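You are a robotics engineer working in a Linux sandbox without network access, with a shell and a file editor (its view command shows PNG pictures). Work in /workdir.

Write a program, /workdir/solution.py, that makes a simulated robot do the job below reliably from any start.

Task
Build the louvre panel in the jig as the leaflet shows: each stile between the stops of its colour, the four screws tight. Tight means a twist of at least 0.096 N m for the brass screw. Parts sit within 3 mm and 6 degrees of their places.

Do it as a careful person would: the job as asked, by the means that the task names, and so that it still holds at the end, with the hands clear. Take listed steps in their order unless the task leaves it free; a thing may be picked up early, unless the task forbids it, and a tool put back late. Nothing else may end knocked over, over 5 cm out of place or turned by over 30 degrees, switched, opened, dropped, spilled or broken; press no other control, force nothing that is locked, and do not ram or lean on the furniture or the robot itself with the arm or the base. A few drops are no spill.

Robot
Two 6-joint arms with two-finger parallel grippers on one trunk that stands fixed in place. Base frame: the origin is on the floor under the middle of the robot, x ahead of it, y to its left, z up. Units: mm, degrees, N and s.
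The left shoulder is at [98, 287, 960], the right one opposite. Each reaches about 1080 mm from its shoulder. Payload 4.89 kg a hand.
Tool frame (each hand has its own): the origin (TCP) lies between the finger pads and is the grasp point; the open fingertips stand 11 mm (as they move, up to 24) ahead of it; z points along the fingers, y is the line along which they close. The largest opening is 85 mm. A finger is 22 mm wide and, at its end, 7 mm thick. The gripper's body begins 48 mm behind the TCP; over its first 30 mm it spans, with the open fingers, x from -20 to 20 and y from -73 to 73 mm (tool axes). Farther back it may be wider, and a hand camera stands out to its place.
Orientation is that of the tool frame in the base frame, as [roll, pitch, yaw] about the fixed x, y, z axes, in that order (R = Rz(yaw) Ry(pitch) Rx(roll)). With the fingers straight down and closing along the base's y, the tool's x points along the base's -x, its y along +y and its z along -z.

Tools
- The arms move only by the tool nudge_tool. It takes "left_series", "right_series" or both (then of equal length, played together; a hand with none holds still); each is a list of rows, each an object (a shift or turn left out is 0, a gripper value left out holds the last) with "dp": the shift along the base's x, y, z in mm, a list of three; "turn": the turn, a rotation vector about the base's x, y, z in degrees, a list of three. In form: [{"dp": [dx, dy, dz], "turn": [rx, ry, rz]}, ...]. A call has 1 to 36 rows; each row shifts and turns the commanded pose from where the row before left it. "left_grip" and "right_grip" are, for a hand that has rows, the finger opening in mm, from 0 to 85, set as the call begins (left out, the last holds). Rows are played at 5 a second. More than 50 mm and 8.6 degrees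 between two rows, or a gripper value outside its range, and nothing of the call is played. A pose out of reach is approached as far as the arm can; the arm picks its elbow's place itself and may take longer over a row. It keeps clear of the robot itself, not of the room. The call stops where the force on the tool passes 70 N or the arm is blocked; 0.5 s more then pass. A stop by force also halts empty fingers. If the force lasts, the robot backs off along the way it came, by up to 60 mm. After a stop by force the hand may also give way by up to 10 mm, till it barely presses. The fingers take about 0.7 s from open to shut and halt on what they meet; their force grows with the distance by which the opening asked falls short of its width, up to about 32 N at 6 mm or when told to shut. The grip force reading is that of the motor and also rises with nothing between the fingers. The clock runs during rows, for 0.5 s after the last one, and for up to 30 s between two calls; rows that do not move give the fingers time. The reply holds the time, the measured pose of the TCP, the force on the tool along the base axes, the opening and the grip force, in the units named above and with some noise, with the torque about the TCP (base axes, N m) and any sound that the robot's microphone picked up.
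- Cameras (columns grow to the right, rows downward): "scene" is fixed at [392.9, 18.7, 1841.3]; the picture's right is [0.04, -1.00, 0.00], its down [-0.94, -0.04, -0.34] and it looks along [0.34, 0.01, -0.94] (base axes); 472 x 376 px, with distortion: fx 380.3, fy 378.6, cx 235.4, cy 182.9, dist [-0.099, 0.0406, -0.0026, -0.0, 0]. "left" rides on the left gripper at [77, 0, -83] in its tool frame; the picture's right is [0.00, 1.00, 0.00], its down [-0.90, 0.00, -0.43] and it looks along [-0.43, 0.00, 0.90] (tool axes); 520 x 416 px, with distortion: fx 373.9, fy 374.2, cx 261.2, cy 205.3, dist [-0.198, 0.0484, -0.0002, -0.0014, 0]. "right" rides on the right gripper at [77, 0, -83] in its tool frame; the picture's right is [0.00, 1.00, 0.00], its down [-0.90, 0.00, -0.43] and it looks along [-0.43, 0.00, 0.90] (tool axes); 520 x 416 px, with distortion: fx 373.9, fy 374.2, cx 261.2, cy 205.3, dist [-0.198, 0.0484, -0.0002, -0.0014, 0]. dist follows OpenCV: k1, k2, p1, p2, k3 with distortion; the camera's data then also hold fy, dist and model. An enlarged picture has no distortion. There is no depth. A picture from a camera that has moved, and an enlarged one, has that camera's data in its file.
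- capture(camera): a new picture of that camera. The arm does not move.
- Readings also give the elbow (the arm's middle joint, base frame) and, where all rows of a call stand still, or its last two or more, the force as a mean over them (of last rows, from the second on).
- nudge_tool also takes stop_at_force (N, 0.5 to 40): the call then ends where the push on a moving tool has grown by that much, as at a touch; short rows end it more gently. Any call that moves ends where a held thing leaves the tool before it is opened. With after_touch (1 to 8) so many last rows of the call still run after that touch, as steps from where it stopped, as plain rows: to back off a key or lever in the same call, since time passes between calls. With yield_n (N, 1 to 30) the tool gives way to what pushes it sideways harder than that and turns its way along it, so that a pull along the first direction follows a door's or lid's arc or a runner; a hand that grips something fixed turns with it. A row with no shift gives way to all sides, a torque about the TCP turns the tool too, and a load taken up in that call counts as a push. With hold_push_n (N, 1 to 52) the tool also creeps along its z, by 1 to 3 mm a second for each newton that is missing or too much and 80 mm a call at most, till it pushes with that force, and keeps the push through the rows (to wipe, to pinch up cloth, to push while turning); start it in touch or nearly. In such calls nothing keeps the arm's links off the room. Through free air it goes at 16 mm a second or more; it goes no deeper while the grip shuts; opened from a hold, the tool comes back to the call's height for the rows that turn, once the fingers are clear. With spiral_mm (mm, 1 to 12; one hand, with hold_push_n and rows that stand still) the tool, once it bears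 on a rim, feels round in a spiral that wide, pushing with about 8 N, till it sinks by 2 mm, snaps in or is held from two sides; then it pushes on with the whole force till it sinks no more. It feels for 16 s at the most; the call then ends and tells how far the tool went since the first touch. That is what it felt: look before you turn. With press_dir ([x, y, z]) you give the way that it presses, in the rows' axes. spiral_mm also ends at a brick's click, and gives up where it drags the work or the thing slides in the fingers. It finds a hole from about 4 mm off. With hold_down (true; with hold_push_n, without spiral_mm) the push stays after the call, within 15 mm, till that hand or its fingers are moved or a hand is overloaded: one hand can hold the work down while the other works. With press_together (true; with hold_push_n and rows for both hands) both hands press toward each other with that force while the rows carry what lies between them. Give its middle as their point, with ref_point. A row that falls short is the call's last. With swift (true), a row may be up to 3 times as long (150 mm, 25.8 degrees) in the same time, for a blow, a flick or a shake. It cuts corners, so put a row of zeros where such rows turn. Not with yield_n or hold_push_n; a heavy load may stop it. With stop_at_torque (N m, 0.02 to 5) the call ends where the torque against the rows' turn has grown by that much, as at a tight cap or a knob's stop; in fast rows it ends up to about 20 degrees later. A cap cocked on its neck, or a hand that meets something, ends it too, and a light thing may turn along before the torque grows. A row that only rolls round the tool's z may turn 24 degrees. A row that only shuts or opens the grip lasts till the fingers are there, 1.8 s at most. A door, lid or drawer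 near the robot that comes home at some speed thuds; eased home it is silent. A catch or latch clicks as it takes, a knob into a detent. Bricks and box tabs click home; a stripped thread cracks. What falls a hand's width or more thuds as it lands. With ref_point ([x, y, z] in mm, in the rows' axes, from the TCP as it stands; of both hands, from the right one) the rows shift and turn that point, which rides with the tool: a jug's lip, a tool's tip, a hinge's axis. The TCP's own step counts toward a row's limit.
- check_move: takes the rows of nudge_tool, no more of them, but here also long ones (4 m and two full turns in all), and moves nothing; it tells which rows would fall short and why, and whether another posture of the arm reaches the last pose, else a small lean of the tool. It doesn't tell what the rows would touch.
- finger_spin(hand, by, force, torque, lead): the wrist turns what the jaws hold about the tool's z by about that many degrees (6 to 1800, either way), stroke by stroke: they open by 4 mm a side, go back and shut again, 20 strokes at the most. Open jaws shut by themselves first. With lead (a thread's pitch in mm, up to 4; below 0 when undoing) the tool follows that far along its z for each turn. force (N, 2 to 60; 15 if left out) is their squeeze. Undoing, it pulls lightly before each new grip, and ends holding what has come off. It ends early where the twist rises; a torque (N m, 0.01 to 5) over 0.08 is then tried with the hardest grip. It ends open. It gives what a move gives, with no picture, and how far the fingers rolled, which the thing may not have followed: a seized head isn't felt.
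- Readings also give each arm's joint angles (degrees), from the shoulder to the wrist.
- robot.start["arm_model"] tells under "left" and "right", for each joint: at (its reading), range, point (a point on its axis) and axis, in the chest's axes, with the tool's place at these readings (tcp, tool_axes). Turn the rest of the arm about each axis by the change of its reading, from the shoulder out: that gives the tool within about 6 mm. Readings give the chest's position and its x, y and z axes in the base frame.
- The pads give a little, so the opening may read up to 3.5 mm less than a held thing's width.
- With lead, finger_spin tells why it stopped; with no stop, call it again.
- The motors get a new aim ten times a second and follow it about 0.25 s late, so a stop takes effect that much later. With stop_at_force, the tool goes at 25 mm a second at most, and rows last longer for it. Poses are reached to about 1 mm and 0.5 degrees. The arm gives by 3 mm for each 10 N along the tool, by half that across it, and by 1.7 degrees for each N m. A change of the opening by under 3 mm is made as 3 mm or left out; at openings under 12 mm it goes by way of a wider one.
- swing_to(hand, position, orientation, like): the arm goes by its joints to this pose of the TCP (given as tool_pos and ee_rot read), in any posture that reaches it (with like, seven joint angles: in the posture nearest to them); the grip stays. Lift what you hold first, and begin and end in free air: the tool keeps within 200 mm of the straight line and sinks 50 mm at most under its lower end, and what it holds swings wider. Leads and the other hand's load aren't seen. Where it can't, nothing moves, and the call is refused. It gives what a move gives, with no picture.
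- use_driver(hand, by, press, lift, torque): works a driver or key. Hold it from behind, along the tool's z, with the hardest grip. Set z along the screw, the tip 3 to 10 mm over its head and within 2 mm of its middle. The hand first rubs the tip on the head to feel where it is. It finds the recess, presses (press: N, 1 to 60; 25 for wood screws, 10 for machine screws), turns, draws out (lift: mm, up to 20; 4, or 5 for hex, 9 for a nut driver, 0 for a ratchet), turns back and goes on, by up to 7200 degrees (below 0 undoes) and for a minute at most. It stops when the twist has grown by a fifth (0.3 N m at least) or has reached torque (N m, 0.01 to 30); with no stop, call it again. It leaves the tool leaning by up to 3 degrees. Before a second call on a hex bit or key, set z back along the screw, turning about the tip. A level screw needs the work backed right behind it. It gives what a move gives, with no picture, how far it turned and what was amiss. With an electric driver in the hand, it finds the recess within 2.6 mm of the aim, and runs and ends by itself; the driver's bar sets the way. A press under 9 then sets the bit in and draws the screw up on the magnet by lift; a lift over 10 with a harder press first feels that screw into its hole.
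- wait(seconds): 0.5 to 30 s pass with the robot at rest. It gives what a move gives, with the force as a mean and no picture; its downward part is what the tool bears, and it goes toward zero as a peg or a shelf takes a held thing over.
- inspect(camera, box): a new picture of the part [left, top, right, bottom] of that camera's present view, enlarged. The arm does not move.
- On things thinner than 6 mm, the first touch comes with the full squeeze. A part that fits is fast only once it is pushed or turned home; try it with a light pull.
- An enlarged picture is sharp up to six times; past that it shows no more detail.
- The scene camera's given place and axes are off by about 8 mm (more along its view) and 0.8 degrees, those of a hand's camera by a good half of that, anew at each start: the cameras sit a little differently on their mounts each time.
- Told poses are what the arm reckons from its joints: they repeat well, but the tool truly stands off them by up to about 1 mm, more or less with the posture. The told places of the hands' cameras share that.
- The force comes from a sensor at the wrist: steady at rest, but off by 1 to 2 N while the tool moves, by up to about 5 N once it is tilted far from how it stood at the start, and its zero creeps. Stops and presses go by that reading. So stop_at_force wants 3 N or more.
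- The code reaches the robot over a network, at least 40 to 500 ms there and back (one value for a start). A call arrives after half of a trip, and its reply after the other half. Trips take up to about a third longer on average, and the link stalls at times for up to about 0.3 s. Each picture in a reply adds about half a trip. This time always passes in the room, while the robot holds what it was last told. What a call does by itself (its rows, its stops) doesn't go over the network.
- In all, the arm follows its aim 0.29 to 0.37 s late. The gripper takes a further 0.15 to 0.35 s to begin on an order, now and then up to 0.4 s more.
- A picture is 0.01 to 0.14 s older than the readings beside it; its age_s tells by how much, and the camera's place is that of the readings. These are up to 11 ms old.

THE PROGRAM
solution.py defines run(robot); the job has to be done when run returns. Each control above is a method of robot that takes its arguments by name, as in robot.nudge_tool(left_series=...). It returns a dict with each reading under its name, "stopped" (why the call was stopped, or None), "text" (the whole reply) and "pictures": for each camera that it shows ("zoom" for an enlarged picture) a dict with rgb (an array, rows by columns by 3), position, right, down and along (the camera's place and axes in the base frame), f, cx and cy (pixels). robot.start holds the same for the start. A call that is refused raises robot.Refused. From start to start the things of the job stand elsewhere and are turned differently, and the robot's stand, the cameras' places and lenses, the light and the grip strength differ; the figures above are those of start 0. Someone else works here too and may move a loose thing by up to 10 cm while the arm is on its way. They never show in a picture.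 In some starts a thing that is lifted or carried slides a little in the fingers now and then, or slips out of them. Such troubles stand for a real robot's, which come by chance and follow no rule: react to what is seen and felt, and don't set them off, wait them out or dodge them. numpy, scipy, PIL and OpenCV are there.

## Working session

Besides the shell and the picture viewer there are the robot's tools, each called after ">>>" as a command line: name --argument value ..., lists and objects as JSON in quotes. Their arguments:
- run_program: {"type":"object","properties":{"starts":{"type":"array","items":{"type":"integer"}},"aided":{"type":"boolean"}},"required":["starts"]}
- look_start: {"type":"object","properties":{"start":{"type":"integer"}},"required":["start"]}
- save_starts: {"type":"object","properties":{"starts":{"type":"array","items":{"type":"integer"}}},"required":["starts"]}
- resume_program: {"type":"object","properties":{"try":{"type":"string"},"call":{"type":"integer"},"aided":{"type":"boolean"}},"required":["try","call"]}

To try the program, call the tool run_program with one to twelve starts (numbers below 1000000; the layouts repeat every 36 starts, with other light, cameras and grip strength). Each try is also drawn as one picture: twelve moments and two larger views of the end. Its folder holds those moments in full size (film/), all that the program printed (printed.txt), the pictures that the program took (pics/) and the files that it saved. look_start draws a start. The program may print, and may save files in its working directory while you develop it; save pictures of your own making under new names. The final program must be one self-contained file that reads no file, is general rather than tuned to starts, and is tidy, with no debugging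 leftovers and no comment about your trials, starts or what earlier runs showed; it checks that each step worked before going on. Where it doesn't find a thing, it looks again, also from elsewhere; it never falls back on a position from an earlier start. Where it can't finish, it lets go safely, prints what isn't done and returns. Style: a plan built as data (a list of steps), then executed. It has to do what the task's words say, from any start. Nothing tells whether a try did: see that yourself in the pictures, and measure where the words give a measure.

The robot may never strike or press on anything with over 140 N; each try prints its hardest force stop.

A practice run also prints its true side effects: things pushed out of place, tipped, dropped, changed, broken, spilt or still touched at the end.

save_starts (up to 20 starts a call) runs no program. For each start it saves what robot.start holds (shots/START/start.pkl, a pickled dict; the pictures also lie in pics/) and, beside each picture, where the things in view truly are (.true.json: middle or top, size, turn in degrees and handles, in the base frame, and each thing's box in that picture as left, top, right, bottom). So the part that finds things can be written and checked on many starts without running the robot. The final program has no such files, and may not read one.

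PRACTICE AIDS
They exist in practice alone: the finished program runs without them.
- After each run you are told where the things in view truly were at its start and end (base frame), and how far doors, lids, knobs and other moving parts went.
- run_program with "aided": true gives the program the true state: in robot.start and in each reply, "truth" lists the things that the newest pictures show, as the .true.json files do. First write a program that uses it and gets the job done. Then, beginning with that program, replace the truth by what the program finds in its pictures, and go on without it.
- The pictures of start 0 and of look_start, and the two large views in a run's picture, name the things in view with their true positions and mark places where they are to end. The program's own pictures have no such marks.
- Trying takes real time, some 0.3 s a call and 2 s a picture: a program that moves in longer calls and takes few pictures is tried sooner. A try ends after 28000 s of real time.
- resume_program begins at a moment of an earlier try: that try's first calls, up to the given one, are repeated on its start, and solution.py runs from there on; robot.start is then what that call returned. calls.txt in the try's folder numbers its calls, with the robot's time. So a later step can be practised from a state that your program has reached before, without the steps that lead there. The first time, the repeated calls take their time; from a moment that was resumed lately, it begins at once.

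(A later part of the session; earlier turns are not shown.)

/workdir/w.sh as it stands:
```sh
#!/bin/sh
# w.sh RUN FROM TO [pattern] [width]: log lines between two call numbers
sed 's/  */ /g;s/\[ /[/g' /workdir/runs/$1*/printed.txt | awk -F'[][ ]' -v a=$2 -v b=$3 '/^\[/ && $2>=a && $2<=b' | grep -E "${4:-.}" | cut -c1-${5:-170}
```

```bash
cd /workdir; wc -l src/*.py; ./w.sh 057_start209 640 960 '' 170 | grep -v '^\s*$' | head -150
```

```text
    16 src/00_head.py
    90 src/10_geometry.py
   237 src/20_shapes.py
   231 src/30_vision.py
   250 src/35_finding.py
   108 src/40_arms.py
   281 src/45_hand.py
   181 src/50_shop.py
   353 src/55_woodwork.py
   154 src/60_slats.py
   303 src/70_screws.py
   177 src/80_driver.py
    71 src/90_plan.py
  2452 total
[640 1146] screw down 0 0 [-0.3 -0.1 -0.4] [0.01 0.22 -0.91 -0.21 0.01 0.27]
[644 1150] STANDS screw 2 0.69 0.96 [-0.03 0.24 -0.07] 0.06
[645 1151] DONE 16 stand screw 2 in its hole tries 0 cpu 28.13
[648 1155] hole 1.00 0.24 [-0.42 -0.25 0. ]
[651 1160] refit screw block 0.99 0.97 <[955.5 261.9 740. ] r[-0. -0. 92.1]> [-0.01 0.08 0. 0. -0. 0.02]
[651 1160] standing [0.42 0.65 0.49 0.38]
[651 1160] grasp screw 3 3.19 9.00 19.00 <[-0.3 -0.4 30.1] r[-180. 10. -130.]>
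[655 1166] refit screw 3 0.29 0.28 <[957.6 236.8 756. ] r[0. 0.1 -11.5]> [1.17 -0.62 -0. 0.04 0.07 0. ]
[656 1166] TROUBLE stand screw 3 in its hole the screw 3 does not show where it was None None
[662 1175] STANDS screw 3 0.40 0.00 [0.31 -0.61 0.06] 0.19
[662 1175] hole 1.00 0.23 [-0.37 -0.12 0. ]
[671 1187] found driver <[774.2 421.6 966.2] r[0.2 -0.1 -27. ]>
[671 1187] tool block 0.94 <[738. 441.7 740. ] r[0. 0. -27.]>
[671 1187] found comb <[718. 245.5 740. ] r[0. -0. 92.6]>
[671 1187] found screw block <[955.4 261.4 740. ] r[-0. 0. 92.1]>
[674 1195] refit screw block 0.99 0.98 <[955.5 261.2 740. ] r[-0. 0. 92.1]> [0.11 -0.19 0. 0. -0. -0.01]
[674 1195] standing [0.31 0.55 0.56 0.51]
[677 1198] loose [2.71 895. 282. 743. ] [1.25 951. 286. 767. ] [1.25 955. 287. 759. ] [1.15 892. 280. 752. ]
[680 1202] lying [2.93 895. 282. 743. ] [1.75 893. 284. 752. ]
[680 1202] grasp screw 3 4.43 9.00 19.00 <[-17.5 0. 24.1] r[180. 31. 180.]>
[684 1214] refit screw 3 0.99 0.99 <[893.8 282.2 743.5] r[1. 83. -165.]> [-1.14 0.08 0.13 -0.04 -0.01 -0.35]
[688 1221] gripped 8.80 [0.12 -0.02 0.26] [-0.44 0.3 0.21 -0.24 -0.06 -0.15]
[694 1234] load 8.80 0.80 0.70 [-0.07 0.07 -0.32 0.12 0.31 0. ]
[694 1234] hole 1.00 0.36 [1.18 0.39 0. ]
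[697 1240] screw down 0 0 [-0.5 0.4 3.8] [-0.43 -0.42 0.32 0.13 0.21 0.14]
[701 1244] STANDS screw 3 0.94 0.92 [0.81 -0.11 0.65] 0.32
[702 1246] DONE 17 stand screw 3 in its hole tries 1 cpu 37.18
[705 1250] hole 1.00 0.44 [2.73 -1.76 0. ]
[710 1268] straightened [0.6 0.3 -0.7] [-21.19 -0.38 0.53 -0.1 -0.2 -0.01]
[716 1279] loose [1.8 956. 288. 767. ] [1.67 963. 292. 758. ] [1.15 767. 327. 765. ] [0.9 775. 296. 765. ]
[719 1286] lying [1.24 958. 279. 758. ] [1.17 955. 290. 767. ]
[722 1292] loose [1.21 952. 286. 767. ] [0.88 954. 286. 758. ]
[725 1296] loose [1.42 957. 287. 758. ] [1.21 947. 284. 767. ] [0.25 821. 392. 752. ] [0.19 826. 398. 743. ]
[728 1300] loose [1.95 958. 284. 758. ] [1.88 949. 288. 767. ] [1.6 769. 297. 774. ] [1.58 660. 290. 766. ]
[731 1305] lying [0.88 772. 258. 765. ] [0.55 772. 256. 774. ]
[734 1309] loose
[737 1313] loose [0. 686. 105. 755.] [0. 687. 101. 764.] [0. 687. 84. 755.] [0. 688. 80. 764.]
[740 1318] loose [1.58 597. -382. 743. ] [1.45 595. -415. 743. ] [1.44 592. -365. 743. ] [1.44 661. -378. 743. ]
[741 1318] TROUBLE stand screw 4 in its hole no screw is to be seen None None
[747 1327] STANDS screw 4 0.22 0.00 [-0.01 0.56 -0.02] 0.20
[747 1327] hole 1.00 0.31 [0.65 -1.61 -0. ]
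[756 1338] found driver <[774.2 421.3 966.3] r[0.5 -0.2 -27.1]>
[756 1338] tool block 0.94 <[738. 441.6 740. ] r[0. 0. -27.]>
[756 1338] found comb <[718.1 245.4 740. ] r[-0. -0. 92.6]>
[756 1338] found screw block <[955.4 261.3 740. ] r[-0. 0. 92.1]>
[759 1346] refit screw block 0.99 0.97 <[955.2 261.2 740. ] r[-0. 0. 92.1]> [-0.25 -0.08 0. 0. -0. 0.02]
[759 1346] standing [0.33 0.28 0.49 0.38]
[762 1350] loose [1.66 958. 288. 767. ] [1.31 962. 288. 758. ]
[765 1356] lying [1.66 954. 296. 758. ] [1.65 950. 289. 767. ]
[768 1363] loose [1.41 952. 292. 767. ] [1.1 955. 286. 758. ]
[771 1367] loose [2.13 950. 287. 759. ] [1.66 957. 287. 767. ] [1.43 942. 287. 767. ] [1.42 870. 89. 798. ]
[774 1371] loose [1.41 773. 296. 766. ] [1.37 663. 322. 765. ] [1.36 665. 323. 774. ] [1.32 766. 264. 765. ]
[777 1377] loose [1.38 952. 282. 767. ] [1.2 957. 288. 758. ]
[780 1381] loose [0.02 876. 84. 755. ] [0. 873. 83. 764.]
[783 1385] loose [1.49 849. -452. 744. ] [1.33 850. -435. 743. ] [0.56 847. -429. 752. ] [0.52 843. -441. 752. ]
[784 1385] TROUBLE stand screw 4 in its hole no screw is to be seen None None
[790 1393] STANDS screw 4 0.34 0.00 [1.07 0.17 0.04] 0.31
[790 1393] hole 1.00 0.28 [0.69 -1.57 -0. ]
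[799 1406] found driver <[774. 421.6 966.5] r[-0.3 0.1 153.4]>
[799 1406] tool block 0.98 <[737.8 441.6 740. ] r[0. -0. -27.]>
[799 1406] found comb <[717.6 245.3 740. ] r[-0. -0. 92.6]>
[799 1406] found screw block <[955.4 261.2 740. ] r[-0. 0. 92.1]>
[802 1414] refit screw block 0.99 0.97 <[955.5 261.5 740. ] r[-0. 0. 92.1]> [0.14 0.32 0. 0. -0. -0.01]
[802 1414] standing [0.29 0.53 0.54 0.46]
[805 1418] loose
[808 1422] loose [1.99 957. 287. 767. ] [1.62 964. 287. 758. ] [1.33 772. 168. 765. ] [1.17 772. 169. 774. ]
[811 1429] lying [2.06 952. 287. 767. ] [1.12 949. 285. 759. ]
[811 1429] SWEEP -1.44 <[964.5 269.4 777.2] r[-136. 0. -48.5]> [-0.97 0.26 0. ]
[821 1463] lying [0.98 934. 294. 744. ] [0.45 938. 291. 752. ]
[822 1463] TROUBLE stand screw 4 in its hole the screw does not lie where it can be taken None None
[828 1475] STANDS screw 4 0.46 0.00 [0.32 0.8 -0.01] 0.26
[828 1475] hole 1.00 0.25 [1. -1.64 -0. ]
[837 1487] found driver <[774. 421.5 966.9] r[-0.3 0.1 152.8]>
[837 1487] tool block 0.97 <[737.8 442. 740. ] r[0. 0. -27.1]>
[837 1487] found comb <[717.8 245.6 740. ] r[-0. -0. 92.6]>
[837 1487] found screw block <[945.3 263.9 740. ] r[-0. 0. 94.7]>
[840 1496] refit screw block 0.99 0.98 <[945.3 263.9 740. ] r[-0. 0. 94.8]> [0.04 0.06 0. 0. -0. 0.08]
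[840 1496] standing [0.42 0.6 0.32 0.29]
[840 1496] grasp screw 4 2.98 9.00 19.00 <[3. 0. 29.9] r[180. 0. 180.]>
[844 1502] refit screw 4 0.53 0.42 <[946.8 238.6 756. ] r[0. -0. -11.5]> [-0.63 -0.34 0. 0.02 -0.03 0. ]
[845 1502] TROUBLE stand screw 4 in its hole the screw 4 does not show where it was None None
[851 1510] STANDS screw 4 0.36 0.00 [-0.14 1.03 0. ] 0.27
[851 1510] hole 1.00 0.29 [0.54 -1.5 -0. ]
[860 1522] found driver <[774.2 421.5 966.4] r[-0.2 0.1 -117.1]>
[860 1522] tool block 0.29 <[797.3 455.6 740. ] r[-0. -0. -106.6]>
[860 1522] found comb <[718. 245.5 740. ] r[-0. -0. 92.6]>
[860 1522] found screw block <[945.4 263.7 740. ] r[-0. -0. 94.8]>
[863 1530] refit screw block 1.00 1.00 <[945.2 264.5 740. ] r[-0. -0. 94.8]> [-0.14 0.79 0. 0. -0. -0.01]
[863 1530] standing [0.34 0.51 0.5 0.53]
[866 1534] lying [1.88 945. 290. 767. ] [1.68 953. 289. 758. ]
[869 1537] loose [1.74 943. 293. 767. ] [1.56 945. 299. 758. ]
[872 1543] lying [2.54 939. 291. 767. ] [0.99 943. 289. 758. ]
[872 1543] SWEEP -1.42 <[952.9 279.6 777.2] r[-136. 0. -48.4]> [-1. 0. 0.]
[882 1580] lying [1.84 941. 292. 767. ] [1.22 941. 298. 758. ]
[883 1580] TROUBLE stand screw 4 in its hole the screw does not lie where it can be taken None None
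[889 1591] STANDS screw 4 0.25 0.00 [0.43 0.72 0.02] 0.25
[889 1591] hole 1.00 0.26 [0.68 -1.45 -0. ]
[898 1603] found driver <[774.3 421.7 966.4] r[-0.3 -0. 152.7]>
[898 1603] tool block 1.00 <[738.1 442.1 740. ] r[0. 0. -27.]>
[898 1603] found comb <[717.9 245.6 740. ] r[-0. -0. 92.6]>
[898 1603] found screw block <[944.7 264.2 740. ] r[-0. 0. 95.]>
[901 1611] refit screw block 0.99 0.97 <[944.7 264.2 740. ] r[-0. 0. 95.1]> [-0.01 0.05 0. 0. -0. 0.04]
[901 1611] standing [0.48 0.49 0.37 0.29]
[904 1614] lying [1.3 936. 291. 767. ] [0.86 942. 292. 759. ]
[907 1617] loose [1.94 943. 291. 767. ] [0.88 939. 293. 758. ] [0.57 828. 435. 752. ] [0.53 833. 453. 752. ]
[910 1624] lying [2.56 939. 291. 767. ] [1.08 937. 292. 758. ]
[910 1624] SWEEP -0.70 <[944.6 261.5 777.2] r[-136. 0. -48.4]> [-0.71 0.71 0. ]
[920 1659] lying [2.2 942. 288. 767. ] [1.29 935. 283. 758. ]
[920 1659] SWEEP 0.11 <[947.8 295.2 777.2] r[-136. 0. -48.5]> [-0.71 -0.71 0. ]
[930 1694] lying [2.14 938. 290. 767. ] [1.07 941. 291. 758. ]
[930 1694] SWEEP 3.30 <[932.5 303.7 777.2] r[-136. 0. -48.4]> [-0.26 -0.97 0. ]
[940 1727] lying [2.16 941. 292. 767. ] [1.24 942. 294. 758. ]
[940 1727] SWEEP 4.50 <[921.7 255.3 777.2] r[-136. 0. -48.3]> [0.26 0.97 0. ]
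[950 1762] lying [1.31 943. 293. 767. ] [1.12 941. 287. 758. ]
[951 1762] TROUBLE stand screw 4 in its hole the screw does not lie where it can be taken None None
[951 1762] FAILED 18 stand screw 4 in its hole
[952 1764] DONE 18 stand screw 4 in its hole tries 5 cpu 159.88
[955 1770] refit driver 0.97 0.87 <[774.6 421.5 966.3] r[-0.3 -0. 153. ]> [0.24 -0.16 -0.05 0.03 -0.03 0.33]
[955 1770] refit tool block 0.94 0.87 <[738.2 441.5 740. ] r[0. 0. -27.1]> [0.02 -0.56 0. 0. -0. -0.02]
[955 1770] grasp driver 2.00 42.00 52.00 <[0. 0. -24.] r[180. 46. 90.]>
[959 1777] refit driver 1.00 1.00 <[774. 422.2 966.6] r[-0.4 0.1 153.3]> [-0.55 0.67 0.22 -0.05 -0.16 0.24]
```

```bash
cd /workdir && cat src/70_screws.py
```

```text
# ---------------------------------------------------------------- screws
# The left hand stands each screw in its hole, holding it by the head.

SCREWS = [f"screw {k}" for k in range(1, 5)]
BEAD_TOP = PLATE + 44
STARTED, DRIVEN = BEAD_TOP + 3, BEAD_TOP - 8  # the height of a screw's middle, stood in its hole and tight
LYING_SLACK = (0, 1.5, 1.5, 5, 0, 0)
SCREW_SPOTS = [(120, 230), (150, 420), (-40, 260), (-40, 450), (220, 120), (0, 0), (-60, -200)]  # where to look for loose ones


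def head_grasp(lean):
    """The tool's pose in a standing screw's frame, with the head just inside the pads' ends."""
    return shift(z=10) @ turn(y=-lean) @ FINGERS_DOWN @ shift(-3, 0, 4.5 - fingertip(9))


def lying_grasp(yaw, tilt, aside=0):
    """(cost, width, grasp) for a lying screw, with the pads' lowest corner on the bench.

    At yaw 0 or 180 the pads meet the sides of the head, at 90 or 270 the screw's two ends; else they turn it as they close."""
    askew = abs((yaw + 90) % 180 - 90)
    x, height, width = (9.9, 4.65, 9.0) if askew < 8 else (0.0, 3.4, 18.0 if askew < 28 else 24.0)
    sin, cos = abs(np.sin(np.radians(tilt))), np.cos(np.radians(tilt))
    inset = np.clip(0.35 * height / max(sin, 0.01), height / (sin + cos), 11)
    depth = (height - inset * sin) / cos
    anchor = turn(y=-83) @ shift(x, 0, height - 3.4) @ turn(z=yaw) @ shift(-aside * np.sign(tilt)) @ turn(y=-tilt)
    grasp = anchor @ FINGERS_DOWN @ shift(np.sign(tilt) * (inset - 11), 0, depth - fingertip(width))
    return abs(tilt) / 10 + aside + np.interp(askew, (0, 5, 45, 70, 90), (0, 1, 5, 10, 3)), width, grasp


def on_its_head(T):
    return T[2, 2] < -0.5


def facing(point, z, turns):
    """Upright poses over a point, turned by these angles from the left arm's heading."""
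    return [flat(*point[:2], z, heading("left", point) + yaw) for yaw in turns]


def look_down_at(shop, point, far):
    """A close view of a point on top of something, from wherever the left hand has a free sight of it."""
    turns = (0, -20, 20, -40, 40, -70, 70, -110, 110, -150, 150)
    return shop.left.look_at(point, far, heading("left", point), 10, turns, patch=[edge[0] for edge in circle(0, 0, 3, 7)])


def block_seats(world):
    return [world.poses["screw block"] @ shift(x, 0, 16) for x in (-75, -25, 25, 75) if "screw block" in world.poses]


def standing_screws(shop):
    world = shop.world
    if "screw block" not in world.poses:
        return []
    view = shop.left.look_at(apply(world.poses["screw block"], (0, 0, 15)), 220, tilt=20)
    keep("block", view)  # dev
    if not world.refit("screw block", [view], (4, 4, 0, 0, 0, 2)):
        raise Trouble("the screw block is not where it was")
    fits = [Fit(SCREW, T, [view], (1.5, 1.5, 0, 1, 1, 0), world.things()) for T in block_seats(world)]
    note("standing", np.array([fit.share for fit in fits]))  # dev
    return [facing(fit.pose[:3, 3], BENCH + 16, [0])[0] for fit in fits if fit.share > 0.6]


def brassiness(view, T, low=-10):
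    """How much the view shows the colour of brass where a screw's head, and its shank down to low, would be: from 0 to 1."""
    points = [*itertools.product((-2.5, 0, 2.5), (-2.5, 0, 2.5), [10]), *itertools.product([0], [0], range(low, 8, 2))]
    r, g, b = view.sample(view.project(apply(T, points))[None])[0].T + 8
    return np.mean(ramp(r * b / (g * g), 0.85, 0.55) * (r > 1.02 * g))


def loose_screws(shop, view, centre, reach, count):
    """(merit, pose) for what looks like a screw round a point, lying or on its head, on the bench or on something; the best first."""
    kind, things = KINDS["screw"], shop.world.on_bench()
    known = [(shop.world.shapes[name], T) for name, T in shop.world.poses.items() if name in ("leaflet", "driver", *SLATS, *SCREWS)]
    known += [(SCREW, T) for T in block_seats(shop.world) if shop.block_in_use]
    found = []
    for score, T in kind.guesses([view], centre, (reach, reach), count, known, Relief(things, centre, reach)):
        way = view.pose[:3, 3] - T[:3, 3]
        on_head = shift(*T[:3, 3] + 8.6 * way / way[2]) @ turn(x=180)
        fits = [kind.fit(T, [view], things), Fit(SCREW, on_head, [view], (8, 8, 0, 0, 0, 0), things)] if score > 0.2 else []
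        found += [(fit.share + fit.support + brassiness(view, fit.pose), fit.pose) for fit in fits]
    return sorted(found, key=lambda pair: -pair[0])




def screw_near(shop, point):
    """The pose of the loose screw within a few cm of a point, from close by; None if there is none."""
    view = look_down_at(shop, point, 170)
    keep("lying", view)  # dev
    found = loose_screws(shop, view, point, 44, 5)
    note("lying", *[np.r_[merit, T[:3, 3].round()] for merit, T in found[:3]])  # dev
    return next((T for merit, T in found if merit > 2.0), None)


def likely_places(shop, name):
    """Yields points where a loose screw may lie: where it was last, then what overviews of the bench show."""
    last, checked = [np.r_[T[:2, 3], BENCH] for T in [shop.world.lost.get(name)] if T is not None], []
    yield from (point + (0, 0, Relief(shop.world.on_bench(), point, 10, 10)(point) - BENCH + 3) for point in last)
    for x, y in [*(apply(inverse(shop.right.jig), point)[:2] for point in last), *SCREW_SPOTS]:
        with contextlib.suppress(NoWay):
            view, = shop.overview(shop.left, [(x, y)], 300)
            found = loose_screws(shop, view, shop.spot(x, y), 220, 16)
            note("loose", *[np.r_[merit, T[:3, 3].round()] for merit, T in found[:4]])  # dev
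            for merit, T in found[:6]:
                if merit > 1.6 and all(np.linalg.norm(T[:3, 3] - point) > 15 for point in checked):
                    checked.append(T[:3, 3])
                    yield T[:3, 3]


def find_screw(shop, name):
    for point in likely_places(shop, name):
        with contextlib.suppress(NoWay):
            T = screw_near(shop, point)
            if T is not None:
                return T
    raise Trouble("no screw is to be seen")


def screw_rests(shop):
    """Poses for a screw on the free bench and what speaks against each, the best first: they let it be taken by its head."""
    spots = np.array([shop.spot(x, y, BENCH - PLATE) for x in range(-120, 181, 20) for y in range(190, 581, 30)])
    room = gaps_to(spots[:, None], np.zeros(1), shop.world.things(), BENCH + 1)
    spots, room = spots[room > 20], room[room > 20]
    rests = np.array([flat(*spot, yaw) @ KINDS["screw"].rest for spot in spots for yaw in range(0, 360, 15)])
    slanting, steep = (np.minimum(shop.left.price(rests @ lying_grasp(0, tilt)[2], 19.0, (), 30.0, BENCH + 1), 20).reshape(len(spots), -1)
                       for tilt in (-60, 0))
    costs = slanting + (np.roll(slanting, 1, 1) + np.roll(slanting, -1, 1)) / 4
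    costs = (costs + 0.3 * steep.mean(1)[:, None] + 0.1 * np.maximum(50 - room, 0)[:, None]).ravel()
    return rests[np.argsort(costs)], np.sort(costs)


def sweep_screw(shop, name):
    """With the shut fingertips, tips a screw off its head, or sweeps one that allows no grip into the open. Tells where to."""
    hand, world = shop.left, shop.world
    tall = on_its_head(world.poses[name])
    spot = world.poses[name][:3, 3] - (0, 0, 12 if tall else 3.4)
    tools = np.array([turn(z=heading("left", spot) + yaw) @ turn(y=-lean) @ turn(z=spin) @ FINGERS_DOWN @ shift(z=-fingertip(0))
                      for yaw in (-50, 0, 50) for lean in (8, 20, 32, 44) for spin in range(0, 360, 30)])
    tools[:, 2, 3] -= spread_out(tools, np.array([*itertools.product((-11, 11), (-7, 7), [fingertip(0)])]))[:, :, 2].min(1)
    options = []
    for yaw, aside in itertools.product(range(0, 360, 15), (0, -6, 6)):
        way, middle = turn(z=yaw)[:3, 0], spot + aside * turn(z=yaw)[:3, 1]
        room = gaps_to((spot + 40 * way)[None, None], np.zeros(1), world.things(skip=(name,)), spot[2] + 1)[0]
        x, y, _ = apply(inverse(hand.jig), spot + 40 * way)
        if room > 10 and x > -150 and (abs(x) > 90 or abs(y) > 120):  # neither off the bench nor in among the slats
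            costs = np.max([hand.price(shift(*middle + far * way) @ tools, 0.0, (name,), 25.0, spot[2] + 1)
                            for far in range(-26, 27, 13)], 0)
            costs += way @ unit(spot - shoulder("left")) * 4 + max(30 - room, 0) / 3 + abs(aside) * (0.2 + np.abs(tools[:, :3, 0] @ way))
            starts = shift(*middle - 26 * way) @ tools
            costs += world.qualms(starts) + spread_out(tools, np.array([(0, 0, fingertip(0))]))[:, 0, 2] / 2
            options.append((costs.min(), starts[costs.argmin()], way))
    cost, start, way = min(options, key=lambda option: option[0], default=(NO_WAY, None, None))
    note("SWEEP", cost, start, way)  # dev
    if cost > 0.9 * NO_WAY:
        raise Trouble("the screw lies where the fingers cannot get at it")
    hand.travel(above(start, 25), 0.0)
    if not hand.slide((0, 0, -21), 5.0):
        hand.slide((0, 0, -7), 3.0, 1.0)
    if tall:
        hand.line(above(hand.aim, 13), 7)
    if hand.slide((36 if tall else 52) * way + (0, 0, 1), 8.0, 2.0) or hand.pose[2, 3] > start[2, 3] + 3:
        world.snags.append(start)
    hand.line(above(hand.aim, 25), 8)
    world.lost[name] = shift(*(15 if tall else 30) * way) @ world.poses.pop(name)
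    return world.lost[name][:3, 3]


def lay_handy(shop, name):
    """Lays a screw that cannot be taken by its head where it can, or at least nearer to that. Tells where it lies."""
    hand, (rests, costs) = shop.left, screw_rests(shop)
    if hand.held != name:
        square = [lying_grasp(yaw, tilt) for yaw in range(0, 360, 90) for tilt in range(-60, 45, 4)]
        anyhow = [lying_grasp(yaw, tilt, aside) for yaw in range(0, 360, 5) for tilt in range(-60, 45, 4) for aside in (0, 3.5)]
        choice = (choose_grasp(hand, name, square, rests[costs < costs[0] + 8][:12], 30.0, limit=14)
                  or choose_grasp(hand, name, anyhow, (), 30.0, limit=20))
        if choice is None:
            return sweep_screw(shop, name)
        take(hand, name, choice, LYING_SLACK, 30.0, touch=True)
    set_down(hand, rests[np.argsort(costs + hand.price(rests @ inverse(hand.load[1]), hand.gap + 6, floor=BENCH + 1))])
    shop.world.lost[name] = shop.world.poses.pop(name)
    return shop.world.lost[name][:3, 3]


def held_by_head(hand):
    return hand.load[1][2, 2] < -0.75 and 7 < hand.gap < 11


def pick_screw(shop, name, seats):
    hand, world = shop.left, shop.world
    for other in set(SCREWS) - shop.seated:
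        world.drop(other)
    if shop.tries or not {"comb", "screw block"} <= set(world.poses):
        shop.survey_supplies()
    if (shop.block_in_use or shop.tries) and (name not in world.lost or shop.tries > 2):
        standing = standing_screws(shop)
        shop.block_in_use = len(standing) > 0
        options = [(abs(lean - 15) / 8 + abs(yaw) / 30, 9.0, turn(z=yaw) @ head_grasp(lean))
                   for lean in (0, 10, 16, 22, 28, 33, 37) for yaw in (0, -25, 25, -50, 50, -75, 75)]
        for T in standing:
            world.put(name, SCREW, T)
            choice = choose_grasp(hand, name, options, seats, 30.0)
            if choice is not None:
                return take(hand, name, choice, (2, 2, 0, 1, 1, 0), 30.0)
        world.drop(name)
    T = find_screw(shop, name)
    options = [((60 - tilt) / 4, *lying_grasp(0, -tilt)[1:]) for tilt in (60, 56, 52, 48)]
    for limit in (18 if shop.tries % 2 else NO_WAY, *[NO_WAY] * 4):  # every other try, it rather moves a screw out of a tight spot
        world.put(name, SCREW, T)
        choice = None if on_its_head(T) else choose_grasp(hand, name, options, seats, 30.0, limit=limit)
        if choice is not None:
            return take(hand, name, choice, LYING_SLACK, 30.0, touch=True)
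        T = screw_near(shop, sweep_screw(shop, name) if on_its_head(T) else lay_handy(shop, name))
        if T is None:
            break
    raise Trouble("the screw does not lie where it can be taken")


def find_hole(view, place):
    """The middle of the screw hole near its place, or None if it does not show."""
    keep("hole", view)  # dev
    spots = place + np.dstack([*np.mgrid[-7:7.1:0.5, -7:7.1:0.5], np.zeros((29, 29))])
    light = cv2.GaussianBlur(view.sample(view.project(spots)).sum(2), (0, 0), 3)
    fit = Fit(HOLE, shift(*spots.reshape(-1, 3)[light.argmin()]), [view], (1, 1, 0, 0, 0, 0))
    note("hole", fit.share, light.min() / np.median(light), fit.pose[:3, 3] - place)  # dev
    return fit.pose[:3, 3] if fit.share > 0.6 and light.min() < 0.55 * np.median(light) else None


def stands_in_hole(shop, name, view, hole):
    """Whether a screw shows standing in a hole, by its outline and its colour. If so, it counts as seated."""
    fit = Fit(SCREW, facing(hole, STARTED, [0])[0], [view], (1.5, 1.5, 1, 2, 2, 0), shop.world.things(skip=(name,)))
    brass = brassiness(view, fit.pose, 0)
    note("STANDS", name, fit.share, brass, fit.pose[:3, 3] - (*hole[:2], STARTED), tilt_of(fit.pose))  # dev
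    if fit.share < 0.25 or brass < 0.35 or fit.pose[2, 3] > STARTED + 4 or np.linalg.norm(fit.pose[:2, 3] - hole[:2]) > 3.5:
        return False
    shop.world.put(name, SCREW, facing(fit.pose[:3, 3], STARTED, [0])[0])
    shop.seated.add(name)
    return True


def straighten_bead(shop, side):
    """Pushes a bead that has swung inboard back against the jig's outer stops, with the right hand's shut fingertips."""
    hand, leans = shop.right, np.array([0, 6, 12, 16])
    shop.park(shop.left)
    poses = np.array([hand.jig @ shift(48 * side, 0, 37.5 + 0.2 * lean) @ turn(0.5 * lean, -0.87 * lean) @ turn(z=90)
                      @ FINGERS_DOWN @ shift(z=-fingertip(0)) for lean in leans])
    start = poses[np.argmin(leans / 3 + hand.price(shift(21 * side, 0, 12) @ poses, 0.0))]
    hand.travel(above(start, 25), 0.0)
    hand.settle(above(start, 25))
    if not hand.slide((0, 0, -25), 3.0, 2.0):
        hand.slide((21 * side, 0, 0), 4.0, 1.0)
        note("straightened", hand.force, np.r_[difference(start, hand.pose)])  # dev
        hand.line(moved(hand.aim, (-4 * side, 0, 0)), 4)
    hand.line(above(hand.aim, 25), 12)
    shop.park(hand)


def fit_screw(shop, name, side, end):
    hand = shop.left
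    shop.park(shop.right)
    if hand.held and not held_by_head(hand):
        lay_handy(shop, name)
    place = apply(hand.jig, (95 * side, HOLE_X * end, 44))
    view = look_down_at(shop, place, 160)
    if shop.tries and not hand.held and stands_in_hole(shop, name, view, place):
        return
    hole = find_hole(view, place)
    if hole is None or abs(hole[0] - place[0]) > 2.2:
        straighten_bead(shop, side)
        hole = None
    if not hand.held:
        pick_screw(shop, name, facing(place, STARTED, range(-45, 46, 15)))
    if hole is None:
        hole = find_hole(look_down_at(shop, place, 160), place)
    if hole is None:
        raise Trouble("the screw hole is not to be seen")
    seats = facing(hole, STARTED, range(-45, 46, 15))
    seat = seats[best_seat(hand, [above(seat, 1) for seat in seats], 30.0)]
    hover = above(seat, 21) @ inverse(hand.load[1])
    beside = moved(hover, shop.spot(104 * side, 150, 52) - place)  # the way along the bead keeps the screw off the open slats
    if hand.room([beside], load=hand.load)[0] > 14:
        hand.travel(beside)
    hand.travel(hover)
    for dx, dy in WIDE_SEARCH:
        view = hand.look()
        check_load(hand, view, (0.5, 0.4, 0.8, 3, 6, 0))
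        seen = find_hole(view, hole)  # seen in one picture, the hole and the screw share most of the camera's error
        goal = moved(seat @ shift(dx, dy), 0 if seen is None else 0.7 * (seen - hole)) @ inverse(hand.load[1])
        hand.settle(above(goal, 14))
        hand.slide((0, 0, -15), 3.5, 1.0)
        short = hand.pose[2, 3] - goal[2, 3]
        note("screw down", dx, dy, hand.force, np.r_[difference(goal, hand.pose)])  # dev
        if short < 3.5:
            break
        hand.line(above(hand.aim, 21 - short), 6)
    else:
        raise Trouble("the screw does not enter its hole")
    leave(hand, 30.0)
    shop.world.lost[name] = shop.world.poses.pop(name)
    view = hand.look()
    keep("stood", view)  # dev
    if not stands_in_hole(shop, name, view, hole):
        raise Trouble("the screw does not stand in its hole")
```

```bash
cd /workdir && ls runs/ | tail -5; ls runs/057_start209 | grep -i block; grep -h standing runs/05[37]_*/printed.txt | cut -c1-60 | awk '{printf "%s %s %s %s | ", $4,$5,$6,$7} NR%6==0{print ""}'; echo; sed -n 1,60p dev.py
```

```text
057_start209
057_start210
057_start211
057_start214
057_start215
v0598_block_64.pkl
v0625_block_70.pkl
v0651_block_76.pkl
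v0674_block_81.pkl
v0759_block_101.pkl
v0802_block_113.pkl
v0840_block_121.pkl
v0863_block_126.pkl
v0901_block_134.pkl
[0.67 0.72 0.83 1. | [0.26 0.65 1. 1. | [0.23 0.41 0.75 1. | [0.29 0.37 0.29 1. | [0.67 0.9 0.92 1. | [0.18 0.82 0.92 0.75] | 
[0.38 0.13 1. 0.75] | [0.3 0.33 0.25 0.92] | [0.72 0.98 0.22 0.18] | [0.29 1. 0.24 0.23] | [0.33 0.53 0.29 0.13] | [0.56 0.81 0.97 0.28] | 
[0.58 0.13 0.82 0.26] | [0.61 0.28 0.28 0.24] | [0.37 0.02 0.33 0.31] | [0.31 0.09 0.2 0.24] | [0.4 0.1 0.21 0.18] | [0.25 0.06 0.21 0.12] | 
[0.34 0.91 1. 0.92] | [0.38 0. 1. 0.81] | [0.43 0.19 0.15 0.92] | [0.4 0.45 0.3 0.39] | [0.27 0.88 0.92 0.82] | [0.31 0.09 0.98 0.77] | 
[0.24 0.22 0.02 0.82] | [0.19 0.37 0.32 0.35] | [0.29 0.25 0.21 0.32] | [0.15 0.26 0.24 0.24] | [0.2 0.11 0.36 0.34] | [0.24 0.91 0.98 0.81] | 
[0.27 0.14 0.98 0.82] | [0.23 0.22 0.24 0.83] | [0.2 0.05 0.19 0.32] | [0.67 0.9 0.91 0.28] | [0.27 1. 0.82 0.36] | [0.29 0.34 1. 0.23] | 
[0.29 0.42 0.14 0.18] | [0.93 0.9 1. 1. | [0.53 0.83 0.91 0.84] | [0.26 0.25 1. 0.81] | [0.37 0.19 0.3 1. | [0.85 0.96 1. 0.91] | 
[0.36 0.98 1. 0.74] | [0.19 0.15 1. 0.82] | [0.3 0.31 0.24 0.84] | [0.74 0.89 1. 0.22] | [0.25 0.96 0.79 0.42] | [0.41 0.2 0.69 0.25] | 
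[0.38 0.31 0.3 0.35] | [0.75 0.9 1. 0.21] | [0.17 0.76 1. 0.21] | [0.15 0.05 1. 0.4 | [0.16 0.3 0.06 0.21] | [0.19 1. 1. 0.1 | 
[0.16 0.04 1. 0.11] | [0.29 0.03 0.3 0.16] | [0.58 0.66 0.92 1. | [0.6 0.31 0.92 1. | [0.17 0.09 1. 1. | [0.33 0.33 0.23 1. | 
[0.59 0.5 0.63 0.68] | [0.7 0.75 0.47 0.63] | [0.38 0.58 0.26 0.5 | [0.36 0.55 0.19 0.56] | [0.18 0.66 0.21 0.74] | [0.22 0.23 0.27 0.77] | 
[0.33 0.38 0.42 0.63] | [0.73 0.91 0.89 0.27] | [0.31 0.9 0.92 0.23] | [0.37 0.03 1. 0.25] | [0.31 0.11 0.3 0.29] | [0.77 0.85 1. 0.35] | 
[0.5 0.77 0.92 0.43] | [0.42 0.37 0.92 0.35] | [0.41 0.45 0.38 0.41] | [0.6 0.56 0.54 0.3 | [0.33 0.82 0.54 0.45] | [0.42 0.65 0.49 0.38] | 
[0.31 0.55 0.56 0.51] | [0.33 0.28 0.49 0.38] | [0.29 0.53 0.54 0.46] | [0.42 0.6 0.32 0.29] | [0.34 0.51 0.5 0.53] | [0.48 0.49 0.37 0.29] | 
[0.67 0.91 1. 0.83] | [0.22 1. 1. 0.83] | [0.32 0.31 0.83 0.83] | [0.21 0.31 0.06 0.83] | [1. 0.85 1. 0.1 | [0.41 0.92 0.92 0.05] | 
[0.33 0.31 0.92 0.16] | [0.21 0.31 0.26 0.05] | [0.25 0.68 0.75 0.24] | [0.49 0.44 0.83 0.24] | [0.31 0.47 0.32 0.29] | [0.7 0.9 0.92 0.39] | 
[0.32 0.59 0.77 0.35] | [0.3 0.87 0.36 0.33] | [0.29 0.17 0.24 0.46] | 
import glob,pickle,os,sys,time,json
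for f in sorted(glob.glob('/workdir/src/[0-8]*.py')): exec(compile(open(f).read(),f,'exec'))
from PIL import Image
np.set_printoptions(precision=2,suppress=True,linewidth=200)
def draw(view,things,scale=1,gamma=1,others=(),im=None):
    if im is None:
        im=cv2.resize((255*np.clip(view.rgb/255,0,1)**gamma).astype(np.uint8),None,fx=scale,fy=scale,interpolation=cv2.INTER_CUBIC)
    for shape,T in things:
        m,h=shape.pieces(apply(inverse(T),view.pose[:3,3]));m=apply(T,m);h=h@T[:3,:3].T
        if not len(m): continue
        k=view.sees(m,[o for o in others if o[1] is not T],shape)
        for a,b in zip(view.project((m-.5*h)[k]),view.project((m+.5*h)[k])):
            cv2.line(im,tuple(np.round(((a+.5)*scale-.5)*16).astype(int)),tuple(np.round(((b+.5)*scale-.5)*16).astype(int)),(0,255,255),1,cv2.LINE_AA,4)
    return im
def save(ims,cols,name='/workdir/pics/s.png',scale=1):
    h=max(i.shape[0] for i in ims);w=max(i.shape[1] for i in ims)
    W=np.zeros(((len(ims)+cols-1)//cols*h,cols*w,3),np.uint8)
    for k,i in enumerate(ims):
        if i.ndim==2: i=np.dstack([i]*3)
        W[k//cols*h:k//cols*h+i.shape[0],k%cols*w:k%cols*w+i.shape[1]]=np.clip(i,0,255)
    if scale!=1: W=cv2.resize(W,None,fx=scale,fy=scale,interpolation=cv2.INTER_AREA)
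    Image.fromarray(W).save(name)
def label(im,t):
    im=np.ascontiguousarray(np.clip(im,0,255).astype(np.uint8))
    cv2.putText(im,str(t),(4,16),0,.5,(0,0,0),3);cv2.putText(im,str(t),(4,16),0,.5,(255,255,0),1);return im
def edge_offsets(shape,pairs,width=2.5):
    "pairs: (view,T,others). per-edge offset perpendicular to the edge, in the shape's frame"
    A={};
    for v,T,o in pairs:
        t=Trace(v,shape,T,o,6)
        if not len(t.points): continue
        J=slopes(lambda d:t.predict(T@shift(*d)),3);f,w=t.match(np.zeros(len(J)),width)
        for e,j,a,b in zip(t.owners,J,f,w): A.setdefault(e,[]).append((*j,a,b))
    out={}
    for e,r in sorted(A.items()):
        r=np.array(r);J=r[:,:3];d=np.zeros(3)
        for c in(4,2,1,1):
            w=r[:,4]/(1+((r[:,3]-J@d)/c)**2)
            N=J.T@(J*w[:,None])+np.eye(3)*2;d=np.linalg.solve(N,J.T@(w*r[:,3]))
        out[e]=(d,len(r),w.mean())
    return out
def param_fit(build,p0,T0,stations,others=(),iters=4,free=(1,1,1,.01,.01,1),cam=(.5,.5,.5,.08,.08,.08),width=3):
    "stations: list of lists of views sharing one camera pose"
    names=list(p0);p=np.array([p0[k] for k in names],float);n=len(p);T=T0.copy();ns=len(stations)
    dc=np.zeros((ns,6));base=[[v.pose.copy() for v in st] for st in stations]
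    for it in range(iters):
        S=build(**dict(zip(names,p)));E=S.edges
        dE=[(build(**dict(zip(names,p+d*.05))).edges-E)/.05 for d in np.eye(n)]
        rows=[];F=[];W=[]
        for k,st in enumerate(stations):
            for v,b in zip(st,base[k]):
                v.pose=nudged(b,dc[k]);t=Trace(v,S,T,others,8)
                if not len(t.points): continue
                a,bb=E[t.owners,0],E[t.owners,1];fr=(np.sum((t.points-a)*(bb-a),1)/np.sum((bb-a)**2,1))[:,None]
                Jo=slopes(lambda d:t.predict(nudged(T,d)),6);Jc=slopes(lambda d:t.predict(T,nudged(v.pose,d)),6)
                J=np.zeros((len(Jo),n+6+6*ns));J[:,n:n+6]=Jo;J[:,n+6+6*k:n+12+6*k]=Jc
                for i,e in enumerate(dE): J[:,i]=np.sum(Jo[:,:3]*(e[t.owners,0]*(1-fr)+e[t.owners,1]*fr),1)
                f,w=t.match(np.zeros(len(J)),width if it<2 else 1.5);rows.append(J);F.append(f);W.append(w)
        J=np.vstack(rows);F=np.concatenate(F);W=np.concatenate(W);sig=np.r_[np.full(n,2.),free,np.tile(cam,ns)];d=np.zeros(len(sig));cur=np.r_[np.zeros(n+6),dc.ravel()]
        for c in(3,2,1,1):
```

```bash
cd /workdir && cat src/30_vision.py
```

```text
# ---------------------------------------------------------------- fitting shapes to pictures

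def told_pose(picture):
    """The camera's pose as the robot reckons it: x right, y down, z along the view."""
    u, _, v = np.linalg.svd(np.array([picture["right"], picture["down"], picture["along"]], float).T)
    T = shift(*picture["position"])
    T[:3, :3] = u @ v
    return T


LENS = shift(76.9, 0, -82.1) @ turn(y=-25.48) @ turn(z=90)  # a hand's camera in the tool frame, as built


def hidden(eye, points, things, swell):
    """Which points lie behind the boxes of these (shape, pose) pairs, swollen by so many mm."""
    out = np.zeros(len(points), bool)
    for shape, T in things:
        back = inverse(T)
        out |= shape.meets(apply(back, eye), apply(back, points), swell) < 1
    return out


class View:
    """A picture from a hand's camera, which sits off its told place by mount. The fingers are blinds in it."""

    def __init__(self, picture, gap, mount, tint):
        self.rgb = np.minimum(np.asarray(picture["rgb"], np.float32) * np.float32(tint), 255)
        self.told = told_pose(picture)
        self.pose, self.tool = self.told @ mount, self.told @ inverse(LENS)
        self.blinds = [(gripper_shape(gap), self.tool)]
        self.focal = np.array([picture["f"], picture.get("fy", picture["f"])], float)
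        self.centre = np.array([picture["cx"], picture["cy"]], float)
        self.dist = np.array(picture.get("dist", np.zeros(5)), float)
        self.size = np.array(self.rgb.shape[1::-1])
        self.smooth = cv2.GaussianBlur(self.rgb, (0, 0), 0.7)

    def pixels(self, local):
        """Where points in the camera's frame fall in the picture."""
        depth = np.maximum(local[..., 2], 1.0)
        x, y = local[..., 0] / depth, local[..., 1] / depth
        k1, k2, p1, p2, k3 = self.dist
        r = np.minimum(x * x + y * y, 4.0)
        bent = [x * k + 2 * p1 * x * y + p2 * (r + 2 * x * x), y * k + p1 * (r + 2 * y * y) + 2 * p2 * x * y]
        return np.stack(bent, -1) * self.focal + self.centre

    def project(self, points):
        return self.pixels(apply(inverse(self.pose), points))

    def ray(self, pixel):
        """The direction, in the base frame, in which this pixel looks."""
        guess = (np.asarray(pixel, float) - self.centre) / self.focal
        for _ in range(20):
            guess = guess + (pixel - self.pixels(np.append(guess, 1.0))) / self.focal
        return unit(self.pose[:3, :3] @ np.append(guess, 1.0))

    def inside(self, pixels, margin=2):
        return np.all((pixels >= margin) & (pixels <= self.size - 1 - margin), -1)

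    def sample(self, pixels, image=None):
        pixels = np.asarray(pixels, np.float32)
        image = self.smooth if image is None else image
        return cv2.remap(image, pixels[..., 0], pixels[..., 1], cv2.INTER_LINEAR, borderMode=cv2.BORDER_REPLICATE)

    def free(self, others=()):
        """An image that is 0 where the fingers or these other things cover the picture, else 1."""
        mask = np.ones(self.rgb.shape[:2], np.float32)
        for shape, T in [*self.blinds, *others]:
            for low, high in zip(shape.low - 2, shape.high + 2):
                steps = [np.linspace(a, b, 7) for a, b in zip(low, high)]
                local = apply(inverse(self.pose) @ T, list(itertools.product(*steps)))
                local = local[local[:, 2] > 0.3 * np.hypot(local[:, 0], local[:, 1])]
                if len(local):
                    cv2.fillConvexPoly(mask, cv2.convexHull(self.pixels(local).astype(np.int32)), 0.0)
        return mask

    def sees(self, points, others=(), own=None):
        points = np.atleast_2d(points)
        blinds = [blind for blind in self.blinds if blind[0] is not own]
        eye = self.pose[:3, 3]
        return self.inside(self.project(points)) & ~hidden(eye, points, blinds, 1.5) & ~hidden(eye, points, others, 0.3)


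class Trace:
    """The visible edge pieces of a shape in a view, and how the picture changes across each."""
    STEP = 0.5

    def __init__(self, view, shape, T, others, reach):
        self.view = view
        points, halves = shape.pieces(apply(inverse(T), view.pose[:3, 3]))
        mids, halves = apply(T, points), halves @ T[:3, :3].T
        keep = view.sees(mids - halves, others, shape) & view.sees(mids + halves, others, shape)
        along = view.project(mids + halves) - view.project(mids - halves)
        length = np.linalg.norm(along, axis=1)
        keep &= length > 1.0
        self.points = points[keep]
        self.owners = shape.owners[shape.meets(apply(inverse(T), view.pose[:3, 3]), shape.mids, -0.15) == 1][keep] if type(shape) is Shape else None  # dev
        self.pixels, along = view.project(mids[keep]), along[keep]
        self.normals = along[:, ::-1] * [-1, 1] / length[keep, None]
        self.worth = np.sqrt(np.minimum(length[keep] / 10, 1.0))
        self.offsets = np.arange(-reach - 3, reach + 3.1, self.STEP)
        self.change = self.score = np.zeros((0, len(self.offsets)))
        if keep.any():
            self.read_profiles(along)

    def read_profiles(self, along):
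        spots = (self.pixels[:, None, None] + along[:, None, None] * np.linspace(-0.45, 0.45, 7)[:, None, None]
                 + self.normals[:, None, None] * self.offsets[:, None])
        colours = self.view.sample(spots.reshape(-1, len(self.offsets), 2))
        colours = colours.reshape(len(self.pixels), 7, -1, 3).mean(1)
        self.change = np.linalg.norm(gaussian_filter1d(colours, 1.0, axis=1, order=1), axis=2) / self.STEP
        floor = 2.0 + 0.02 * colours.mean(2)
        ridge = self.change - gaussian_filter1d(self.change, 5.0, axis=1)
        self.score = np.clip(2.2 * ridge / (self.change + floor), 0, 1)

    def predict(self, T, camera=None):
        """How far, across its edge and in pixels, each piece would lie from where it was traced."""
        local = apply(inverse(self.view.pose if camera is None else camera) @ T, self.points)
        return np.sum((self.view.pixels(local) - self.pixels) * self.normals, 1)

    def match(self, expected, width):
        """The edge nearest to each expected offset: its offset, and how much it counts."""
        c = self.change
        peaks = np.zeros_like(c)
        peaks[:, 1:-1] = (c[:, 1:-1] >= c[:, :-2]) & (c[:, 1:-1] > c[:, 2:])
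        merit = peaks * self.score * np.exp(-0.5 * ((self.offsets - expected[:, None]) / width) ** 2)
        rows, k = np.arange(len(c)), np.clip(merit.argmax(1), 1, c.shape[1] - 2)
        a, b, d = c[rows, k - 1], c[rows, k], c[rows, k + 1]
        fraction = np.clip(0.5 * (a - d) / np.minimum(a - 2 * b + d, -1e-6), -0.5, 0.5)
        strength = np.where(merit[rows, k] > 0.02, np.minimum(self.score[rows, k] / 0.5, 1.0), 0.0)
        return self.offsets[k] + fraction * self.STEP, strength * self.worth


def slopes(predict, size):
    """The Jacobian of predict at zero."""
    base = predict(np.zeros(size))
    return np.stack([(predict(d) - base) / 0.05 for d in np.eye(size) * 0.05], 1)


def best_on_grid(traces, jacobians, slack):
    """The change within the slack that lays most edge pieces on edges. Tries the three loosest ways."""
    spread = np.array([np.percentile(np.abs(column), 90) for column in np.vstack(jacobians).T]) * slack
    ways = np.argsort(-spread)[:3]
    counts = np.clip(np.ceil(spread[ways] / 1.5), 1, 14).astype(int)
    blur = max(0.8, 0.55 * (spread[ways] / counts).max())
    grid = np.zeros((np.prod(2 * counts + 1), 6), np.float32)
    grid[:, ways] = list(itertools.product(*[np.linspace(-1, 1, 2 * n + 1) for n in counts]))
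    total = -0.002 * sum(len(t.points) for t in traces) * np.sum(grid ** 2, 1)
    grid *= slack
    for trace, J in zip(traces, jacobians):
        table = gaussian_filter1d(trace.score, blur / trace.STEP, axis=1) * trace.worth[:, None]
        index = (grid @ J.T.astype(np.float32) - trace.offsets[0]) / trace.STEP + 0.5
        index = np.clip(index, 0, table.shape[1] - 1).astype(np.int32)
        total += table[np.arange(len(table)), index].sum(1)
    return grid[total.argmax()].astype(float)


class Fit:
    """A shape's pose as fitted to views, starting from a guess.

    slack says how far off the guess may be along and about the shape's own axes. support is the share
    of its edges that were found, for the loose direction that has least; score is the edges found less those
    missed; spread is the remaining doubt."""

    def __init__(self, shape, guess, views, slack, others=()):
        self.pose, self.share, self.support, self.score = guess, 0.0, 0.0, -np.inf
        slack = np.maximum(np.asarray(slack, float), 1e-3)
        self.spread = slack
        lever = np.abs([shape.low, shape.high]).max()
        play = np.linalg.norm(slack[:3]) + np.radians(slack[3:].max()) * lever
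        taken = np.zeros(6)
        for stage, widths in enumerate([(2.5, 2.0, 1.5), (1.5, 1.2, 1.0), (1.0, 1.0)]):
            traces = []
            for view in views:
                scale = view.focal[0] / np.linalg.norm(self.pose[:3, 3] - view.pose[:3, 3])
                reach = np.ceil(np.clip(play * scale, 4, 60)) if stage == 0 else 4
                traces.append(Trace(view, shape, self.pose, others, reach))
            traces = [t for t in traces if len(t.points)]
            if sum(len(t.points) for t in traces) < 6:
                return
            jacobians = [slopes(lambda d, t=t: t.predict(nudged(self.pose, d)), 6) for t in traces]
            J = np.vstack(jacobians)
            d = best_on_grid(traces, jacobians, slack) if stage == 0 else np.zeros(6)
            for width in widths:
                matches = [t.match(j @ d, width) for t, j in zip(traces, jacobians)]
                found, strength = (np.concatenate(part) for part in zip(*matches))
                for _ in range(3):
                    weights = strength / (1 + ((found - J @ d) / (0.6 * width)) ** 2) ** 2
                    normal = J.T @ (J * weights[:, None]) + np.diag(slack ** -2)
                    d = np.linalg.solve(normal, J.T @ (weights * found) - taken / slack ** 2)
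            self.pose, taken = nudged(self.pose, d), taken + d
        worth = np.concatenate([t.worth for t in traces])
        hits = strength * (np.abs(found - J @ d) < 1.2)
        telling = J ** 2 * slack ** 2
        loose = worth @ telling > 4.0
        self.share, self.score = hits.sum() / worth.sum(), 2 * hits.sum() - worth.sum()
        self.support = min([self.share, *((hits @ telling)[loose] / (worth @ telling)[loose])])
        self.spread = np.sqrt(np.diag(np.linalg.inv(normal)))


def calibrate(views, jig):
    """A camera's mount and the jig's pose, from views of the jig and of the fingers in front of it."""
    slack = np.array([6, 6, 12, 0.8, 0.8, 0.8, 20, 20, 0.1, 0.03, 0.03, 3])
    corners = list(itertools.product((-100, 100), (-140, 140), (20,)))
    seen = [inverse(v.pose) @ Fit(JIG, jig, [v], (14, 14, 4, 0.7, 0.7, 1.0)).pose for v in views]

    def misfit(x):
        gaps = [apply(nudged(v.told, x[:6]) @ T, corners) - apply(nudged(jig, x[6:]), corners)
                for v, T in zip(views, seen)]
        return np.r_[np.ravel(gaps), x / slack]

    x = least_squares(misfit, np.zeros(12), loss="soft_l1").x
    for width in (3.0, 2.0, 1.2, 1.2):
        rows = []
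        for view in views:
            view.pose, T = nudged(view.told, x[:6]), nudged(jig, x[6:])
            for shape, pose, share in ((JIG, T, 1.0), (*view.blinds[0], 0.0)):
                trace = Trace(view, shape, pose, (), 7)
                J = slopes(lambda d: trace.predict(nudged(pose, d[6:] * share), nudged(view.pose, d[:6])), 12)
                rows.append((J, *trace.match(np.zeros(len(J)), width)))
        J, found, strength = (np.concatenate(part) for part in zip(*rows))
        d = np.zeros(12)
        for _ in range(4):
            weights = 4 * strength / (1 + ((found - J @ d) / (0.6 * width)) ** 2) ** 2
            d = np.linalg.solve(J.T @ (J * weights[:, None]) + np.diag(slack ** -2), J.T @ (weights * found) - x / slack ** 2)
        x = x + d
    T = nudged(jig, x[6:])
    quality = np.mean((np.abs(found - J @ d) < 1) & (strength > 0))
    return nudged(np.eye(4), x[:6]), flat(*T[:2, 3], PLATE, yaw_of(T)), quality
```

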